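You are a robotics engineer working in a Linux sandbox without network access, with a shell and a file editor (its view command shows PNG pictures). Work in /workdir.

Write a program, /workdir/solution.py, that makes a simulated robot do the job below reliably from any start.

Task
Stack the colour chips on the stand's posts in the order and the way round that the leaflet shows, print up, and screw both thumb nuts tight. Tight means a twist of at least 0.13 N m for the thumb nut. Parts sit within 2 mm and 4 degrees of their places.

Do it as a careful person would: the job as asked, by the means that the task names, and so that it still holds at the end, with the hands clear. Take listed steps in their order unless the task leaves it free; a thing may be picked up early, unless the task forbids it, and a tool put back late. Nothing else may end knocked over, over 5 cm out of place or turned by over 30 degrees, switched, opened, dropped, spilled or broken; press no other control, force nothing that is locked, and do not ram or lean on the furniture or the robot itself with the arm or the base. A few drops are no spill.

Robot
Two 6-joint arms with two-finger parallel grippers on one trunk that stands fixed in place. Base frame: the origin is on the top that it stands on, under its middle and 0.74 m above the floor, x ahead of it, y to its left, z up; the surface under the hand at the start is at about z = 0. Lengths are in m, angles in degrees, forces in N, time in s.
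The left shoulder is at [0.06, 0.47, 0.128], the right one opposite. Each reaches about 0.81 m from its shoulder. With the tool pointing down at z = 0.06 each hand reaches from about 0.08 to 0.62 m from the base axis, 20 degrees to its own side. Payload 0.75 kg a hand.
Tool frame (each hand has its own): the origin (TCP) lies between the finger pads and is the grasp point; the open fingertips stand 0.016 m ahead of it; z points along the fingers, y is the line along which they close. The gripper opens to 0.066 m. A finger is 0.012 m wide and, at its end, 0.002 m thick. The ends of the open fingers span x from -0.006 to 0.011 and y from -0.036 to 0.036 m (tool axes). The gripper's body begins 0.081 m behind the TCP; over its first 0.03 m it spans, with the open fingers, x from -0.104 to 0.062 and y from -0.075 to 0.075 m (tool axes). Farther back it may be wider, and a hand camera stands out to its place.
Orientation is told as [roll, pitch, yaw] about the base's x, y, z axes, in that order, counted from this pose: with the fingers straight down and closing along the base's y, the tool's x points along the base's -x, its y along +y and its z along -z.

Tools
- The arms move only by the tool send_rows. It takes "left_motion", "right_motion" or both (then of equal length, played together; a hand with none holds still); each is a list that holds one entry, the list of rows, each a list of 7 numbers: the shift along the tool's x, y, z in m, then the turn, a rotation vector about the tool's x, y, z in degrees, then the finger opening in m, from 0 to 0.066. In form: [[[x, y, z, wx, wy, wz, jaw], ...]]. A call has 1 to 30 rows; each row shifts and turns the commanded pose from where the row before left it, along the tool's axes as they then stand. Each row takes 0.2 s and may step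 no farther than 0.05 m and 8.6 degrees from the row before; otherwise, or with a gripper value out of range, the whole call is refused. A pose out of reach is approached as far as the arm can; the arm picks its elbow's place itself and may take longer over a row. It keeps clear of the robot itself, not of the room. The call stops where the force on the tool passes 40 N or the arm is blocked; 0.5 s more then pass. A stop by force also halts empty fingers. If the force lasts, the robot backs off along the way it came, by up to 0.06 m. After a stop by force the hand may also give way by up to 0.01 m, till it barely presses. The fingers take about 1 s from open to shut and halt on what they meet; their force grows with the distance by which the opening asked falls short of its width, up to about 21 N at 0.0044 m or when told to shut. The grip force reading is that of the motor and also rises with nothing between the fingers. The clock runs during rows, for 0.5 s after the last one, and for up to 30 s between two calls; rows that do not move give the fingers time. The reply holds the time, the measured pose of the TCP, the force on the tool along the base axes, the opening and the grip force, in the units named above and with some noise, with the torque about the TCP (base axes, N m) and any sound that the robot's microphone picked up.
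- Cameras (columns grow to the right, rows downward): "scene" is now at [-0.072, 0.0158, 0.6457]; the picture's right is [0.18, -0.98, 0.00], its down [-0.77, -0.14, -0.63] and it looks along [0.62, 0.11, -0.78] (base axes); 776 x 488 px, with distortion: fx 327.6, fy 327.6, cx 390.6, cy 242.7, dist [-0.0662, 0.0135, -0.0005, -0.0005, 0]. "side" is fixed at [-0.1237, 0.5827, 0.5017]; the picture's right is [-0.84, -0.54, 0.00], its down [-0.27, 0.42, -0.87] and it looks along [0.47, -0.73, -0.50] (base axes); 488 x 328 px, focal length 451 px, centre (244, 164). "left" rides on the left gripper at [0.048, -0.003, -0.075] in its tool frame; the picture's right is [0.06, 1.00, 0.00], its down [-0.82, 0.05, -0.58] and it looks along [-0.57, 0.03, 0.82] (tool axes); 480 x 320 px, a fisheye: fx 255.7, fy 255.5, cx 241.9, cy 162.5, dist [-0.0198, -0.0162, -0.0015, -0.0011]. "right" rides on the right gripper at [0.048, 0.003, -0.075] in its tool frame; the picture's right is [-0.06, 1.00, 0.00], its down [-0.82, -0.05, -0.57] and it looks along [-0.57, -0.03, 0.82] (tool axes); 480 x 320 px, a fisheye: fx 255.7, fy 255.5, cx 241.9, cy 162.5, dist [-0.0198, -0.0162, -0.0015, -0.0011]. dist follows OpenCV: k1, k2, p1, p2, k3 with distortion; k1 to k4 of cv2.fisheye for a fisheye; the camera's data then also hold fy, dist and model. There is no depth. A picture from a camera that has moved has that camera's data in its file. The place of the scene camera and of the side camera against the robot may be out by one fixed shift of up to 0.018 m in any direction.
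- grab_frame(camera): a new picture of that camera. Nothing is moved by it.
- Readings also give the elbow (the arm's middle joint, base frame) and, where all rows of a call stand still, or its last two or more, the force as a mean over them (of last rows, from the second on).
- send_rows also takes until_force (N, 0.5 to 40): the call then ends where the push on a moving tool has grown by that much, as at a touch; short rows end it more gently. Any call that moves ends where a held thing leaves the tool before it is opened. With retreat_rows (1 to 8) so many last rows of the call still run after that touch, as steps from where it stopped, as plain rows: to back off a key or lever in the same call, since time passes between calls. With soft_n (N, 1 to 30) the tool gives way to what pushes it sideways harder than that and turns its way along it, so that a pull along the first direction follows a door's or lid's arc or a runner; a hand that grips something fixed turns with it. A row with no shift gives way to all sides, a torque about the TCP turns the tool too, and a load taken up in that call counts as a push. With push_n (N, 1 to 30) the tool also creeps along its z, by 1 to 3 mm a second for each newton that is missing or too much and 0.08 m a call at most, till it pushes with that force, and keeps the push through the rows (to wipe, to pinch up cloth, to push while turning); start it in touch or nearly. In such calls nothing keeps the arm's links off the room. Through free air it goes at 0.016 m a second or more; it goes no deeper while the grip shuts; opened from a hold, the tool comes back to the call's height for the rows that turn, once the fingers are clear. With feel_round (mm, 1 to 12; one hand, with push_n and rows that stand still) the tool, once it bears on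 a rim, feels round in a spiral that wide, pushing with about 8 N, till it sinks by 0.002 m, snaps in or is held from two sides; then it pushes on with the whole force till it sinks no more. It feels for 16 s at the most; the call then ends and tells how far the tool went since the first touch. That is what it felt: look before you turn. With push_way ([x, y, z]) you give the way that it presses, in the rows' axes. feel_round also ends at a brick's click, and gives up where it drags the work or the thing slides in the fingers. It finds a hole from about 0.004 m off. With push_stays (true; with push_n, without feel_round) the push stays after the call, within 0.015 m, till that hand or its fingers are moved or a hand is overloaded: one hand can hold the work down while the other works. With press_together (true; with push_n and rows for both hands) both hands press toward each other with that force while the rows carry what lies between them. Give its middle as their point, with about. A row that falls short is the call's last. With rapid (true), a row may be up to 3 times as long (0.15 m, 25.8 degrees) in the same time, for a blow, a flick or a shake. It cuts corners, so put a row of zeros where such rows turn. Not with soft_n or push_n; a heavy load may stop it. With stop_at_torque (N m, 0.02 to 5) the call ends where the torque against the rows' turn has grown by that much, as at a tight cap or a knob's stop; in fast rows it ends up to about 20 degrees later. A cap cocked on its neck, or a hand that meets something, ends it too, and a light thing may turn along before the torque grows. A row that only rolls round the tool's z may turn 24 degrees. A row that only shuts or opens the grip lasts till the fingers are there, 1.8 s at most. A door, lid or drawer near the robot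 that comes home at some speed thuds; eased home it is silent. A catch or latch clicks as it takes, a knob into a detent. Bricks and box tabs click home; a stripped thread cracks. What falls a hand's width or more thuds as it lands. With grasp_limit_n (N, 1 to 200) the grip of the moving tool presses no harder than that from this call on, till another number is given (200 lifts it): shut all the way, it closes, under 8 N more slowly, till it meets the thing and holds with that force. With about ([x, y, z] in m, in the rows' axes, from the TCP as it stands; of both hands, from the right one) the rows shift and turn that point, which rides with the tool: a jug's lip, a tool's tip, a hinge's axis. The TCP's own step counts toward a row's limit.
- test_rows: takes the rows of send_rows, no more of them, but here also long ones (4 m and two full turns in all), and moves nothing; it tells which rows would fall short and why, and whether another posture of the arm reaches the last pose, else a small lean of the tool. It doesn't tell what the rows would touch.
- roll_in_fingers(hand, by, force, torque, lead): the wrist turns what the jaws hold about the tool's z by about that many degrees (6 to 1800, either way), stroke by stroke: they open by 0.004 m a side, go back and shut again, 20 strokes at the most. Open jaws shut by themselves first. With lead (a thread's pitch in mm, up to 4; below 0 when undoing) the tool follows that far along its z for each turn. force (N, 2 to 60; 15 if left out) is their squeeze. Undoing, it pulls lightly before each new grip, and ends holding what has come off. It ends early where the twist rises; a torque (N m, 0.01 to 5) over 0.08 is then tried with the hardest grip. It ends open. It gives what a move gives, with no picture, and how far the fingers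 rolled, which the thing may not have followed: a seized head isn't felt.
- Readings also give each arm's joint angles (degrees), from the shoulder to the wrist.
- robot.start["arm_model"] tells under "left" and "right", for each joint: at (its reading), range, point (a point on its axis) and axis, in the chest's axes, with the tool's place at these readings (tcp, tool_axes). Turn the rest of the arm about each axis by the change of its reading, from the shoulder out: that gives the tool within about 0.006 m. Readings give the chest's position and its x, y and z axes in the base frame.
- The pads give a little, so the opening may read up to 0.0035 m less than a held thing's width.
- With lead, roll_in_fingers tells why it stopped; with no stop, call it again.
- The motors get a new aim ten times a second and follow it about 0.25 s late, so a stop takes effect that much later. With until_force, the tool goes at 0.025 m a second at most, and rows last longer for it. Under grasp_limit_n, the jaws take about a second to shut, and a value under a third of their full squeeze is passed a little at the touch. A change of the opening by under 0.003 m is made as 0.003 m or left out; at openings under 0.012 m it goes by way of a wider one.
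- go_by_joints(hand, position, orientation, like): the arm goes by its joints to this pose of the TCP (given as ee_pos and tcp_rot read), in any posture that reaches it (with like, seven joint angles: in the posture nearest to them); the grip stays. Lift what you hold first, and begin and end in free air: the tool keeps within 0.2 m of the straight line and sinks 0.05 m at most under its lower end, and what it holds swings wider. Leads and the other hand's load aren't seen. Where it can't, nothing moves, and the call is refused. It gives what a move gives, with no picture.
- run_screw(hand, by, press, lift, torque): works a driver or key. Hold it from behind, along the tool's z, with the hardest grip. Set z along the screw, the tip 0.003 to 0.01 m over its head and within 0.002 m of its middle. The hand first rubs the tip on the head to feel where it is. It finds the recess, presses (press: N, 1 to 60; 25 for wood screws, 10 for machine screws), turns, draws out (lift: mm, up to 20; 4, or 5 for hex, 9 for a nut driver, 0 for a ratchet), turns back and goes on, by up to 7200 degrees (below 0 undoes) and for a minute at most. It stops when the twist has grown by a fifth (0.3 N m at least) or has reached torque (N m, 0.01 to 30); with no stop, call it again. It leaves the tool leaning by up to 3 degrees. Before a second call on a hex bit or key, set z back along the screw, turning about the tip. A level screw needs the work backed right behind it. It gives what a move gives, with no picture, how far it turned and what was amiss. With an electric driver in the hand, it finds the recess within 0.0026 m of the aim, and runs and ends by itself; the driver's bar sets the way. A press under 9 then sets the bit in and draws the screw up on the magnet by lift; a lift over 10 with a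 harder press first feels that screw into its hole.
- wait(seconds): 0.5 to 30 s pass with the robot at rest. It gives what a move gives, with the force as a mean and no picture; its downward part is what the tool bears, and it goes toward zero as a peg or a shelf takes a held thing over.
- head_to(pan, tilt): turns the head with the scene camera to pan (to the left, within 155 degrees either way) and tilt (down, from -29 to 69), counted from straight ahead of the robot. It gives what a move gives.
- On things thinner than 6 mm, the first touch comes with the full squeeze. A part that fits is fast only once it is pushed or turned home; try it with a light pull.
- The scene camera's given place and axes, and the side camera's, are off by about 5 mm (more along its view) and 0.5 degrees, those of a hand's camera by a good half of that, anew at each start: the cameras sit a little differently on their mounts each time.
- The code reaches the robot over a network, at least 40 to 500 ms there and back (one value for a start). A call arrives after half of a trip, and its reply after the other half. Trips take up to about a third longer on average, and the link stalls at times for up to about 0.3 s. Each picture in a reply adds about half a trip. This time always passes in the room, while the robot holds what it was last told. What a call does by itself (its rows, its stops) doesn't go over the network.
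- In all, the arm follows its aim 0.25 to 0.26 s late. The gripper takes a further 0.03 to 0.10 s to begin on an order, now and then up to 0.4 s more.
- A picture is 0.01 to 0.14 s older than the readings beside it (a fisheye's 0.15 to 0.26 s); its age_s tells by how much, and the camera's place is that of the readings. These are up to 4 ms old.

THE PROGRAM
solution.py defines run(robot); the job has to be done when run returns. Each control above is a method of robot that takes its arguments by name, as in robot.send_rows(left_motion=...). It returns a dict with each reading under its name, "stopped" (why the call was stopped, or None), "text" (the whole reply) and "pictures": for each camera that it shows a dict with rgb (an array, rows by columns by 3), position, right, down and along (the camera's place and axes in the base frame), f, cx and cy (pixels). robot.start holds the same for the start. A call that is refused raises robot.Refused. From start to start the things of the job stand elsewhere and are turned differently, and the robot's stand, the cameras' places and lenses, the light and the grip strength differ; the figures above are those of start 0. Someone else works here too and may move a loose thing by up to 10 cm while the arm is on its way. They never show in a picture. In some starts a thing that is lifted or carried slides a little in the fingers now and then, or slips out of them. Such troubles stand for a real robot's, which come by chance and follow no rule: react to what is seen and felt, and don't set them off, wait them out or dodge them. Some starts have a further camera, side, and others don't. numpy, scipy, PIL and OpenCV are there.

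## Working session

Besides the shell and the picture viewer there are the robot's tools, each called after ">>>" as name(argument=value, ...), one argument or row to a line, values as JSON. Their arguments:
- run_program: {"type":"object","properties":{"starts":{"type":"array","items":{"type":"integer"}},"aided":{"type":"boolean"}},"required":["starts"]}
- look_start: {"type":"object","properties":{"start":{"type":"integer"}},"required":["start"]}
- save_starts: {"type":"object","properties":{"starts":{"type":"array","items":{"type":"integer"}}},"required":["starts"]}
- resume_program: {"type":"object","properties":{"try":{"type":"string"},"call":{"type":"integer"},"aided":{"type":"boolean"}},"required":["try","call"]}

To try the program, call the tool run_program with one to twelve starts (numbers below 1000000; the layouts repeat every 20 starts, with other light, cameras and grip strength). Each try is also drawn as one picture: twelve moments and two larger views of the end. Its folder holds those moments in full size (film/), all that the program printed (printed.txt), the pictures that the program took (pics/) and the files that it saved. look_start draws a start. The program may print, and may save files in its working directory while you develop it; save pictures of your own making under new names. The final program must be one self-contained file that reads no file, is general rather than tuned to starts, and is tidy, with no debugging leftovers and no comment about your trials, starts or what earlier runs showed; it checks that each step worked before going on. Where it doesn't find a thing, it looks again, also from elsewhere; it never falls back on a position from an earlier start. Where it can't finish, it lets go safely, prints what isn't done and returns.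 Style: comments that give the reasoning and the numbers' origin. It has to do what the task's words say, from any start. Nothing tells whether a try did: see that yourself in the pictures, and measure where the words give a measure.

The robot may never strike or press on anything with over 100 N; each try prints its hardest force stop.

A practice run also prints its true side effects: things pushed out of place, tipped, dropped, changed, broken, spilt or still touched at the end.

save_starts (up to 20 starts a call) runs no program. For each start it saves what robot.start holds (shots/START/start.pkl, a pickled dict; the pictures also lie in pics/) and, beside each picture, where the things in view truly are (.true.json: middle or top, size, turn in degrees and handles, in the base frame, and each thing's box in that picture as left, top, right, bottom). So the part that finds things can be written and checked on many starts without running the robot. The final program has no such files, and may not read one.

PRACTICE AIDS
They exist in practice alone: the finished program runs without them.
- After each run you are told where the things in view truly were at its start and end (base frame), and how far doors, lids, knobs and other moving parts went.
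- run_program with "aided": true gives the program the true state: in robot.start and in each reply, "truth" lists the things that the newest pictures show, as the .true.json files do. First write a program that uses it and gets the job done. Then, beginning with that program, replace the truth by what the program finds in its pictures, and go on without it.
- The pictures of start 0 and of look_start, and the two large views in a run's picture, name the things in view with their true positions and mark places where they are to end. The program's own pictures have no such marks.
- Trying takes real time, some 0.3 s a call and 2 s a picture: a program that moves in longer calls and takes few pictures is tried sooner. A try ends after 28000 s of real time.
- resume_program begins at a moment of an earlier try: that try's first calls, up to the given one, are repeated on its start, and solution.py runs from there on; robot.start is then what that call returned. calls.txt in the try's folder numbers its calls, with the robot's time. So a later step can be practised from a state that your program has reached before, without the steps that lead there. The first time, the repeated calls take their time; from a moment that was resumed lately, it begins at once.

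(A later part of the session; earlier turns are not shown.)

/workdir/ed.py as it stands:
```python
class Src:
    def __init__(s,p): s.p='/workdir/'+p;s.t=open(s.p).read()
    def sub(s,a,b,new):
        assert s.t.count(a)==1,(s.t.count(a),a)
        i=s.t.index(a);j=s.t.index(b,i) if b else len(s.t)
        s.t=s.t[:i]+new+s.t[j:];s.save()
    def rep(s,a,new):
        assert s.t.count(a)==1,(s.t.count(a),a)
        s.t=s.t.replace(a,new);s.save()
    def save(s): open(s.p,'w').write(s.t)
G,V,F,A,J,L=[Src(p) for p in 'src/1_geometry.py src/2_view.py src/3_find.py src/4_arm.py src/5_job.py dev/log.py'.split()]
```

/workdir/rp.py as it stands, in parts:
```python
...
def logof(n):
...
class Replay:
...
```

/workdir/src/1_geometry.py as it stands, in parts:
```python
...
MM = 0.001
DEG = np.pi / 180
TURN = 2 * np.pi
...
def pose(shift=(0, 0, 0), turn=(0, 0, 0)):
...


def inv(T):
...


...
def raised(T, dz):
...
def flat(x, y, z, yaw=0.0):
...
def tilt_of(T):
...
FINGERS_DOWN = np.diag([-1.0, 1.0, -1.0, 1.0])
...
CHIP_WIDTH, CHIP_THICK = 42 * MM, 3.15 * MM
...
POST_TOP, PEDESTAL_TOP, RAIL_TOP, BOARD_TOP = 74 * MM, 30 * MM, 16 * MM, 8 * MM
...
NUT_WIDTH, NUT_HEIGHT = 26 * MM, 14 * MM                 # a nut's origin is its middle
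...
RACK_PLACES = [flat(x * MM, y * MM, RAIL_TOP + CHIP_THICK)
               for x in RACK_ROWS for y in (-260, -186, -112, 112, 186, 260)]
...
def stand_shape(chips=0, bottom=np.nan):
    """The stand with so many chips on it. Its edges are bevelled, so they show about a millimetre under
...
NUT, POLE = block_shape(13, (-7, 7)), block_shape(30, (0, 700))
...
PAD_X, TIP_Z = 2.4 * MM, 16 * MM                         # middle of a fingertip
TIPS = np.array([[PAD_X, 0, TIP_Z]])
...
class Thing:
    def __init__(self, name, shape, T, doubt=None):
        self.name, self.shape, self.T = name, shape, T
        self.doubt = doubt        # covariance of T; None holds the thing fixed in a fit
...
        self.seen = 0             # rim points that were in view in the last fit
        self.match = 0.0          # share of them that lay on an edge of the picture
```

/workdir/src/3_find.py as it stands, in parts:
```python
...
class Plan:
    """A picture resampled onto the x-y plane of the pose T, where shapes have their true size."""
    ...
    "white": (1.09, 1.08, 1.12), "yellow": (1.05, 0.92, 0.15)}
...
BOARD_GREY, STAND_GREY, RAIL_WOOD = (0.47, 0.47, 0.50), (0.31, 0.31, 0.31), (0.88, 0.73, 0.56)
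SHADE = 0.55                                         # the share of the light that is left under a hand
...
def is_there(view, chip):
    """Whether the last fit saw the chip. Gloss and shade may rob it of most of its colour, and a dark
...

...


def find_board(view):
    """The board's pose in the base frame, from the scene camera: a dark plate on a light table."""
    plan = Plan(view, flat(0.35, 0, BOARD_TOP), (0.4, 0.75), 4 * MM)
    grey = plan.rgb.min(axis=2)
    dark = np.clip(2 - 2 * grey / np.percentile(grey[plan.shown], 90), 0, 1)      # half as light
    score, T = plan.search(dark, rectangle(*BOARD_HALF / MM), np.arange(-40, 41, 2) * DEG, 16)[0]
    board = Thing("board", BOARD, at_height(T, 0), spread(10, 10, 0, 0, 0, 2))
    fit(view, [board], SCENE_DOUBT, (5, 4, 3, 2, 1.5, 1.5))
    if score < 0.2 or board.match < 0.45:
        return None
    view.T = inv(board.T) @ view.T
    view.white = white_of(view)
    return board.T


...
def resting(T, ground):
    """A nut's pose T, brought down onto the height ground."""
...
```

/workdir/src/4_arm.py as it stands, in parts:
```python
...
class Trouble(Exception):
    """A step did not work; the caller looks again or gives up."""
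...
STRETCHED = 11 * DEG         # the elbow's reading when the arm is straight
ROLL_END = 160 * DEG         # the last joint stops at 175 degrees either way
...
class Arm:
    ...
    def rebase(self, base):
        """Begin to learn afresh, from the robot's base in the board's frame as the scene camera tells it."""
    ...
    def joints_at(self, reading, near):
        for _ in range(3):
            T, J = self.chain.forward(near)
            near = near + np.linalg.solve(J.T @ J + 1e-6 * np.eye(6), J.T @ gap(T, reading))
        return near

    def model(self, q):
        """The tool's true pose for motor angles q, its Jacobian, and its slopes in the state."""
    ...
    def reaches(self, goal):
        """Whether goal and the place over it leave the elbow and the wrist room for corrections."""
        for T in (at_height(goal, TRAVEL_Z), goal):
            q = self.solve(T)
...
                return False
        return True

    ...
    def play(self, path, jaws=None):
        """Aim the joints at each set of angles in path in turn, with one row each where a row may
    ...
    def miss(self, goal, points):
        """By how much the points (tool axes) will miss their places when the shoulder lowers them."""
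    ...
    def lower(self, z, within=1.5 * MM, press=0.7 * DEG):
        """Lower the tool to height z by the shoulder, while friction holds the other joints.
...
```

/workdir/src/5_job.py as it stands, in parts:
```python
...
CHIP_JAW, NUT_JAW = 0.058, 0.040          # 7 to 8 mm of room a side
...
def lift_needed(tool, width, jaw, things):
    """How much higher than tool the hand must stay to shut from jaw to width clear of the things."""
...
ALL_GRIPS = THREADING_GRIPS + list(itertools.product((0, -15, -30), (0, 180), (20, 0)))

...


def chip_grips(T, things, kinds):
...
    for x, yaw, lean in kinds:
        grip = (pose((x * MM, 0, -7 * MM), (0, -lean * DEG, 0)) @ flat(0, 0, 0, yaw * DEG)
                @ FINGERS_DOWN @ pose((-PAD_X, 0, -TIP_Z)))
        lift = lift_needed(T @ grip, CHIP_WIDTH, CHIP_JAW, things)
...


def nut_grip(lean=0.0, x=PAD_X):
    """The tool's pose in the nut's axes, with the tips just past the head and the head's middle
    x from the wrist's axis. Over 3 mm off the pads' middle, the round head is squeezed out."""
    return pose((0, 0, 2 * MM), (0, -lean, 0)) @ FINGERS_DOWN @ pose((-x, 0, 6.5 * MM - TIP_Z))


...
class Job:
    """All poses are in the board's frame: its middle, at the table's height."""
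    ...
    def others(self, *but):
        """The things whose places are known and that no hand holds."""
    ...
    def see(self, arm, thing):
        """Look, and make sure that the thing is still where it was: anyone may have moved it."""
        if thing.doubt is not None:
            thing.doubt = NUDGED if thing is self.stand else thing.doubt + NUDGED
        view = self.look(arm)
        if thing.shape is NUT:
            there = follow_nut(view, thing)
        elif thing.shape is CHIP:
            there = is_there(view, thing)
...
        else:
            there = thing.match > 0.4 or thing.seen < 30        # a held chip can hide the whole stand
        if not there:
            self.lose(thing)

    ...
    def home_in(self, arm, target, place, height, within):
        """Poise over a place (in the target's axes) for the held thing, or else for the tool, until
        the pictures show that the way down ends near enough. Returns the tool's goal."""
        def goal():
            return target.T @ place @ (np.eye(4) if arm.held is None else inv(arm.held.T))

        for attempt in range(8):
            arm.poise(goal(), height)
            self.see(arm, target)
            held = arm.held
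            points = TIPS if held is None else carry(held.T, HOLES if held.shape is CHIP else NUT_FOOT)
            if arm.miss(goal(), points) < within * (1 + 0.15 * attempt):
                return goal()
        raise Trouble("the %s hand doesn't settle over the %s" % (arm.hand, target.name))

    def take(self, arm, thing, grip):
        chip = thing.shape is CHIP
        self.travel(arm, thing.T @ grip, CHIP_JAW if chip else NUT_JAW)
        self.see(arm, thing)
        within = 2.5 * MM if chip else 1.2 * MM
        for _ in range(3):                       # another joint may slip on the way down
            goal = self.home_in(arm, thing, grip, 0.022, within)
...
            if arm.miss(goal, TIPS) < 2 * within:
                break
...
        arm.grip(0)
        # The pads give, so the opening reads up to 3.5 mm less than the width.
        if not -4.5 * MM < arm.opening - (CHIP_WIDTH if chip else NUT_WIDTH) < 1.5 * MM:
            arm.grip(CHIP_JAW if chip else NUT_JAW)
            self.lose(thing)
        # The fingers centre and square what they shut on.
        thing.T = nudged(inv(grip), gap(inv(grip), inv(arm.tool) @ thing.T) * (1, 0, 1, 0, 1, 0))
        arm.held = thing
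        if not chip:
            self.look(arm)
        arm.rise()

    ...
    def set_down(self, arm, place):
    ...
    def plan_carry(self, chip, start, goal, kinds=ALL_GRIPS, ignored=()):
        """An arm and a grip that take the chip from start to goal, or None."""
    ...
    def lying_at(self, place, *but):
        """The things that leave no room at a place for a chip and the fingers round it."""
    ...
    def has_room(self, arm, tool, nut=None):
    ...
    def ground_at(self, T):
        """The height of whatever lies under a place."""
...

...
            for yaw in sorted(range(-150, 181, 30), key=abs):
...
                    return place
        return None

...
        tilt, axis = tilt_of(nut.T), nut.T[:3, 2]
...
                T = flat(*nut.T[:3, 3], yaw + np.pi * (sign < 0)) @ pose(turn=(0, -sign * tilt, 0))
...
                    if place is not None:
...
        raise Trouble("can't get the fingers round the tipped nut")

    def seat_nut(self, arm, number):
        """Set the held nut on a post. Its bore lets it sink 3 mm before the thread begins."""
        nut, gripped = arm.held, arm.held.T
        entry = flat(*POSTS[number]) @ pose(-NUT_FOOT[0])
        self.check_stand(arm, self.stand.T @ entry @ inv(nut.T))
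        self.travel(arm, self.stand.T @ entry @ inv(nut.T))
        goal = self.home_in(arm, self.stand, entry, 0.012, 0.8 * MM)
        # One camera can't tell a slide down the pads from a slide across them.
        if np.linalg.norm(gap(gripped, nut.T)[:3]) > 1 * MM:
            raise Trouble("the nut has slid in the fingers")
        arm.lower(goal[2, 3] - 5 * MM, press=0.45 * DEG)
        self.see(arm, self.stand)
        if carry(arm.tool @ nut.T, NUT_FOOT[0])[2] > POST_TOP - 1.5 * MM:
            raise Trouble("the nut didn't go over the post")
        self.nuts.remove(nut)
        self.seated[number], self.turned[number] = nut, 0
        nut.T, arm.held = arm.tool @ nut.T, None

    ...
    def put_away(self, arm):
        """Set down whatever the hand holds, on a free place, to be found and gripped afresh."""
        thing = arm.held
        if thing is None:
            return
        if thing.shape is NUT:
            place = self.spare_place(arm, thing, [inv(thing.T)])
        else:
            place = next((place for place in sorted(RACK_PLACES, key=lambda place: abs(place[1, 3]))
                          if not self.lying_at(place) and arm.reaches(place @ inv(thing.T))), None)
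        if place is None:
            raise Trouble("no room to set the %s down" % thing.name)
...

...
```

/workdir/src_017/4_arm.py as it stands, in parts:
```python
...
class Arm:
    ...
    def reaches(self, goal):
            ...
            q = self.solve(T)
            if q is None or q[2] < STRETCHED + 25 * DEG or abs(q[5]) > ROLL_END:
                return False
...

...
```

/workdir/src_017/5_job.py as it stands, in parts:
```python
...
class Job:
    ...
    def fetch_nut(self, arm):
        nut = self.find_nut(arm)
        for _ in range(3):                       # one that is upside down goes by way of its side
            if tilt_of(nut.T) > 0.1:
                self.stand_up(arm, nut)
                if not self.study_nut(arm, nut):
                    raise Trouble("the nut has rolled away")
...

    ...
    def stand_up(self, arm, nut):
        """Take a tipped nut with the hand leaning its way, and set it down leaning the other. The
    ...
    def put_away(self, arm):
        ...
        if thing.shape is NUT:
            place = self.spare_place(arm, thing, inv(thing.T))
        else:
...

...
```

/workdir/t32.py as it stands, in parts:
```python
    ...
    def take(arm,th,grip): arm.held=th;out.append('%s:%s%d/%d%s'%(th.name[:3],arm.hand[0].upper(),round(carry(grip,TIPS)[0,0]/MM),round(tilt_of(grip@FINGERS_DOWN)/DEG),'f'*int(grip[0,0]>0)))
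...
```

```bash
cd /workdir; cat > e.py <<'E'
from ed import *
F.rep("def find_board(view):",'''def shows_print(view, chip):
    """A chip's back is blank. Over 1.2 mm along the chip, which is the way its gloss runs, grain makes steps
    of 5 grey levels, dark lettering of 12 or more and white lettering of 48 or more."""
    face = Plan(view, chip.T, (18 * MM, 12 * MM), 0.4 * MM)
    soft = cv2.GaussianBlur(face.rgb, (0, 0), 1)
    steps = np.linalg.norm(soft[:, 3:] - soft[:, :-3], axis=2)
    return np.percentile(steps, 92) > (25 if chip.name in LETTERED_WHITE else 7)


def find_board(view):''')
F.rep("BOARD_GREY, STAND_GREY, RAIL_WOOD = ",'LETTERED_WHITE = ("black", "blue", "brown", "purple", "red", "teal")\nBOARD_GREY, STAND_GREY, RAIL_WOOD = ')
J.sub("def chip_grips(","def nut_grip(",'''def lifted(T, grip, lift):
    """The grip on a thing at T, made so much higher."""
    return inv(T) @ raised(T @ grip, max(lift, 0))


def chip_grips(T, things, kinds):
    """Tool poses, in the chip's axes, that take it by its long edges, the best first. The tips go 4 mm
    under it, which puts it in the middle of the 10 mm pads. Off its rails, where there is no such room,
    they are to bear on the ground and slide along it, which the soft wrist allows for 3 mm of slope."""
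    for x, yaw, lean in kinds:
        grip = (pose((x * MM, 0, -7 * MM), (0, -lean * DEG, 0)) @ flat(0, 0, 0, yaw * DEG)
                @ FINGERS_DOWN @ pose((-PAD_X, 0, -TIP_Z)))
        lift = lift_needed(T @ grip, CHIP_WIDTH, CHIP_JAW, things)
        if lift < 2 * MM:
            yield lifted(T, grip, lift)
        elif kinds is ALL_GRIPS and lift < 9 * MM and lift_needed(T @ grip, CHIP_WIDTH, CHIP_WIDTH, things) < 6 * MM:
            yield lifted(T, grip, lift - 4 * MM)


''')
J.rep('''        the pictures show that the way down ends near enough. Returns the tool's goal."""''','''        the pictures show that the way down ends near enough. Returns the tool's goal."""''')
J.rep('''            there = is_there(view, thing)
''','''            there = is_there(view, thing)
            thing.blank = not shows_print(view, thing)
''')
G.rep("        self.seen = 0    ","        self.blank = False        # a chip that was last seen print down\n        self.seen = 0    ")
J.sub("            arm.lower(goal[2, 3])\n            if arm.miss(goal, TIPS)","        arm.grip(0)\n        # The pads give",'''            if thing.blank:
                raise Trouble("the %s chip lies print down" % thing.name)
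            free = arm.lower(goal[2, 3])
            if arm.miss(goal, TIPS) < 2 * within:
                break
        if not free:                             # keep the tips on the ground as they shut
            arm.play([arm.aim] * 2, 0)
''')
J.sub("    def spare_place(","    def seat_nut(",'''    def spare_place(self, arm, nut, grips, tilt=0.0):
        """A pose between the emptied rails where there is room for each of the grips on the nut, or None."""
        for x, y in ((-0.072, -0.15), (-0.072, -0.22), (0.056, -0.22), (-0.072, 0.15)):
            for yaw in sorted(range(-150, 181, 30), key=abs):
                place = resting(flat(x, y, 0, yaw * DEG) @ pose(turn=(0, -tilt, 0)), BOARD_TOP + MM)
                if not self.lying_at(place, nut) and all(self.has_room(arm, place @ grip, nut) for grip in grips):
                    return place
        return None

    def plan_stand_up(self, arm, nut):
        """A tipped nut is taken with the hand leaning its way and set down with the hand leaning the other.
        The gripper's body clears the table up to about 40 degrees either way, so a nut on its head has to
        go by way of its side. Let go within 20 degrees of upright or 15 of its side, it settles there.
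        Returns the nut's pose, the grip and the place."""
        tilt, axis = tilt_of(nut.T), nut.T[:3, 2]
        yaws = np.arange(12) * TURN / 12 if tilt > 170 * DEG else [np.arctan2(-axis[1], -axis[0])]
        for end in (*np.radians([0, 10, 20, 100, 105]), tilt):       # the last only gets it into the open
            leans = [lean for lean in np.arange(0, 46, 5) * DEG if -DEG < tilt - end - lean < 46 * DEG]
            leans.sort(key=lambda lean: abs(tilt - end - 2 * lean))
            for lean, yaw, sign in itertools.product(leans, yaws, (1, -1)):
                T = flat(*nut.T[:3, 3], yaw + np.pi * (sign < 0)) @ pose(turn=(0, -sign * tilt, 0))
                grip = nut_grip(sign * (lean - tilt))
                lift = lift_needed(T @ grip, NUT_WIDTH, NUT_JAW, self.others(nut)) + MM
                grip = lifted(T, grip, lift)
                if lift < 5.5 * MM and arm.reaches(T @ grip):
                    next_grips = [nut_grip(sign * (35 * DEG - end))] * bool(TURN / 8 < end < TURN / 3)
                    place = self.spare_place(arm, nut, [grip] + next_grips, sign * end)
                    if place is not None:
                        return T, grip, place
        raise Trouble("can't get the fingers round the tipped nut")

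''')
J.rep('''        for _ in range(3):                       # one that is upside down goes by way of its side
            if tilt_of(nut.T) > 0.1:
                self.stand_up(arm, nut)
''','''        for _ in range(3):
            if tilt_of(nut.T) > 0.1:
                nut.T, grip, place = self.plan_stand_up(arm, nut)
                self.take(arm, nut, grip)
                self.set_down(arm, place)
''')
J.rep("self.spare_place(arm, thing, inv(thing.T))","self.spare_place(arm, thing, [inv(thing.T)])")
A.rep("if q is None or q[2] < STRETCHED + 25 * DEG or abs(q[5]) > ROLL_END:","if q is None or q[2] < STRETCHED + 25 * DEG or q[4] < 15 * DEG or abs(q[5]) > ROLL_END:")
E
python3 e.py; cat t32.py; cat > t42.py <<'E'
from show import *
import time
def job_at(run,c):
    D=logof(run);j=Job(Replay(run));c=min(k for k in D['extra'] if k>=c)
    for n,T,m in D['extra'][c]['things']:
        if n in j.chips: j.chips[n].T=T
        elif n=='nut': j.nuts.append(Thing(n,NUT,T))
        else: [t for t in (j.board,j.stand,j.pole,j.leaflet) if t.name==n][0].T=T
    for a in j.arms: a.rebase(j.pole.T)
    return j
f=lambda T:np.r_[T[:3,3]/MM,Rotation.from_matrix(T[:3,:3]).as_rotvec(degrees=True)].round(1)
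if __name__=='__main__':
  for run,c,n,k in (('18:0',120,'brown',1),('18:7',160,'orange',3),('18:8',118,'brown',1)):
    j=job_at(run,c);j.stand.shape=stand_shape(k);ch=j.chips[n];print(run,f(ch.T))
    out=[]
    for x,yaw,lean in ALL_GRIPS:
        g=pose((x * MM, 0, -7 * MM), (0, -lean * DEG, 0)) @ flat(0, 0, 0, yaw * DEG)@ FINGERS_DOWN @ pose((-PAD_X, 0, -TIP_Z))
        out.append(tuple(round(lift_needed(ch.T@g,CHIP_WIDTH,w,j.others(ch))/MM,1).item() for w in (CHIP_JAW,CHIP_WIDTH)))
    print(sorted(out)[:5],j.plan_carry(ch,ch.T,RACK_PLACES[2]) is not None)
  for run,c in (('18:2',226),('18:7',242),('18:12',221)):
    j=job_at(run,c);nut=j.nuts[0];j.nuts=[nut]
    for ch in j.chips.values(): ch.T=None
    j.stand.shape=stand_shape(11);x,y=nut.T[:2,3]
    for tilt,yaw in [(180,0)]+[(t,a) for t in (90,35) for a in range(0,360,90)]:
        nut.T=resting(flat(x,y,0,yaw*DEG)@pose(turn=(0,-tilt*DEG,0)),j.ground_at(nut.T));o=[];t=time.time()
        try:
          for i in range(4):
            if tilt_of(nut.T)<.5: break
            T,g,p=j.plan_stand_up(j.arms[0],nut);o.append((round(180-tilt_of(T@g)/DEG),round(180-tilt_of(p@g)/DEG),round(tilt_of(p)/DEG)))
            a=p[:3,2];nut.T=p if not 1.3<tilt_of(p)<2 else resting(flat(*p[:3,3],np.arctan2(-a[1],-a[0]))@pose(turn=(0,-90*DEG,0)),BOARD_TOP)
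        except Trouble: o.append('FAIL')
        print(run,round(x,2),round(y,2),tilt,yaw,o,'%.0fs'%(time.time()-t))
E
python3 t42.py
```

```text
from sv import *
import time
R=Replay('15:238',1)
ch=next(views())[2]
for bx in (.345,.295):
  for by in (-.055,-.105,-.155):
    job=Job(R);B=inv(flat(bx,by,0));job.pole.T=B;out=[];t=time.time()
    for a in job.arms: a.rebase(B)
    job.stand.T=flat(-.013,0,0)
    for c,T in ch.items(): job.chips[c.replace('cover','white')].T=T
    def take(arm,th,grip): arm.held=th;out.append('%s:%s%d/%d%s'%(th.name[:3],arm.hand[0].upper(),round(carry(grip,TIPS)[0,0]/MM),round(tilt_of(grip@FINGERS_DOWN)/DEG),'f'*int(grip[0,0]>0)))
    def sd(arm,place): arm.held.T=place;arm.held=None;out.append('>(%d,%d)'%tuple(place[:2,3]/MM))
    job.take=take;job.set_down=sd
    for n in 'black brown red orange yellow green teal blue purple pink white'.split():
        c=job.chips[n];goal=job.stand.T@CHIP_ENTRY
        if not job.plan_carry(c,c.T,goal,THREADING_GRIPS): job.pass_on(c,goal)
        job.fetch_chip(c,goal).held=None;job.stacked.append(c)
    print(bx,by,' '.join(o for o in out),'%.1f'%(time.time()-t))
18:0 [-30.6 -92.9  -3.8  -2.8 -14.9 -16.7]
[(17.5, 17.5), (19.6, 19.6), (26.0, 26.0), (26.1, 26.1), (27.2, 27.2)] False
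18:7 [ -7.4 -62.4  18.1  18.5   1.4   4.8]
[(6.6, 3.7), (6.6, 3.7), (6.6, 3.7), (6.6, 3.7), (6.7, 3.9)] True
18:8 [-15.  -61.4  19.   19.7   1.8  -9.3]
[(4.6, 1.7), (4.7, 1.7), (5.4, 2.4), (5.7, 2.7), (6.4, 3.4)] True
18:2 -0.19 0.03 180 0 [(40, 40, 100), (45, 45, 0)] 0s
18:2 -0.19 0.03 90 0 [(35, 45, 10)] 0s
18:2 -0.19 0.03 90 90 [(45, 45, 0)] 0s
18:2 -0.19 0.03 90 180 [(45, 45, 0)] 0s
18:2 -0.19 0.03 90 270 [(40, 40, 10)] 0s
18:2 -0.19 0.03 35 0 [(15, 20, 0)] 0s
18:2 -0.19 0.03 35 90 [(15, 20, 0)] 0s
18:2 -0.19 0.03 35 180 [(15, 20, 0)] 0s
18:2 -0.19 0.03 35 270 [(15, 20, 0)] 0s
18:7 -0.18 -0.07 180 0 [(40, 40, 100), (45, 45, 0)] 0s
18:7 -0.18 -0.07 90 0 [(45, 45, 0)] 0s
18:7 -0.18 -0.07 90 90 [(25, 45, 20)] 0s
18:7 -0.18 -0.07 90 180 [(45, 45, 0)] 0s
18:7 -0.18 -0.07 90 270 [(45, 45, 0)] 0s
18:7 -0.18 -0.07 35 0 [(15, 20, 0)] 0s
18:7 -0.18 -0.07 35 90 [(15, 20, 0)] 0s
18:7 -0.18 -0.07 35 180 [(15, 20, 0)] 0s
18:7 -0.18 -0.07 35 270 [(15, 20, 0)] 0s
18:12 -0.11 -0.07 180 0 [(40, 40, 100), (45, 45, 0)] 0s
18:12 -0.11 -0.07 90 0 [(45, 45, 0)] 0s
18:12 -0.11 -0.07 90 90 [(45, 45, 0)] 0s
18:12 -0.11 -0.07 90 180 [(35, 45, 10)] 0s
18:12 -0.11 -0.07 90 270 [(45, 45, 0)] 0s
18:12 -0.11 -0.07 35 0 [(15, 20, 0)] 0s
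18:12 -0.11 -0.07 35 90 [(15, 20, 0)] 0s
18:12 -0.11 -0.07 35 180 [(15, 20, 0)] 0s
18:12 -0.11 -0.07 35 270 [(15, 20, 0)] 0s
```

```bash
cd /workdir; ls; wc -l src/*; cat build.sh; cat ed.py
```

```text
__pycache__
ba.pkl
ba.py
base.py
build.sh
dev
e.py
ed.py
fing.py
geo.py
kin.py
kin2.py
lg.sh
mont.py
nutlog.py
nuts.pkl
pics
rp.py
runs
shots
show.py
sils.pkl
smoke.py
solution.py
src
src_015
src_016
src_017
start0
sv.py
t1.py
t10.py
t11.py
t12.py
t13.py
t14.py
t15.py
t16.py
t17.py
t18.py
t19.py
t2.py
t20.py
t21.py
t22.py
t23.py
t24.py
t25.py
t26.py
t27.py
t28.py
t29.py
t3.py
t30.py
t31.py
t32.py
t33.py
t34.py
t35.py
t36.py
t37.py
t38.py
t39.py
t4.py
t40.py
t41.py
t42.py
t5.py
t6.py
t7.py
t8.py
t9.py
tr.sh
v
views.pkl
  223 src/1_geometry.py
  200 src/2_view.py
  297 src/3_find.py
  352 src/4_arm.py
  639 src/5_job.py
 1711 total
#!/bin/bash
# ./build.sh            final program;  ./build.sh log  final + logging;  ./build.sh exp1 log  experiment
cd /workdir; cat src/[0-9]*.py > solution.py
for d in "$@"; do cat dev/$d.py >> solution.py; done
python3 -m py_compile solution.py
class Src:
    def __init__(s,p): s.p='/workdir/'+p;s.t=open(s.p).read()
    def sub(s,a,b,new):
        assert s.t.count(a)==1,(s.t.count(a),a)
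        i=s.t.index(a);j=s.t.index(b,i) if b else len(s.t)
        s.t=s.t[:i]+new+s.t[j:];s.save()
    def rep(s,a,new):
        assert s.t.count(a)==1,(s.t.count(a),a)
        s.t=s.t.replace(a,new);s.save()
    def save(s): open(s.p,'w').write(s.t)
G,V,F,A,J,L=[Src(p) for p in 'src/1_geometry.py src/2_view.py src/3_find.py src/4_arm.py src/5_job.py dev/log.py'.split()]
```

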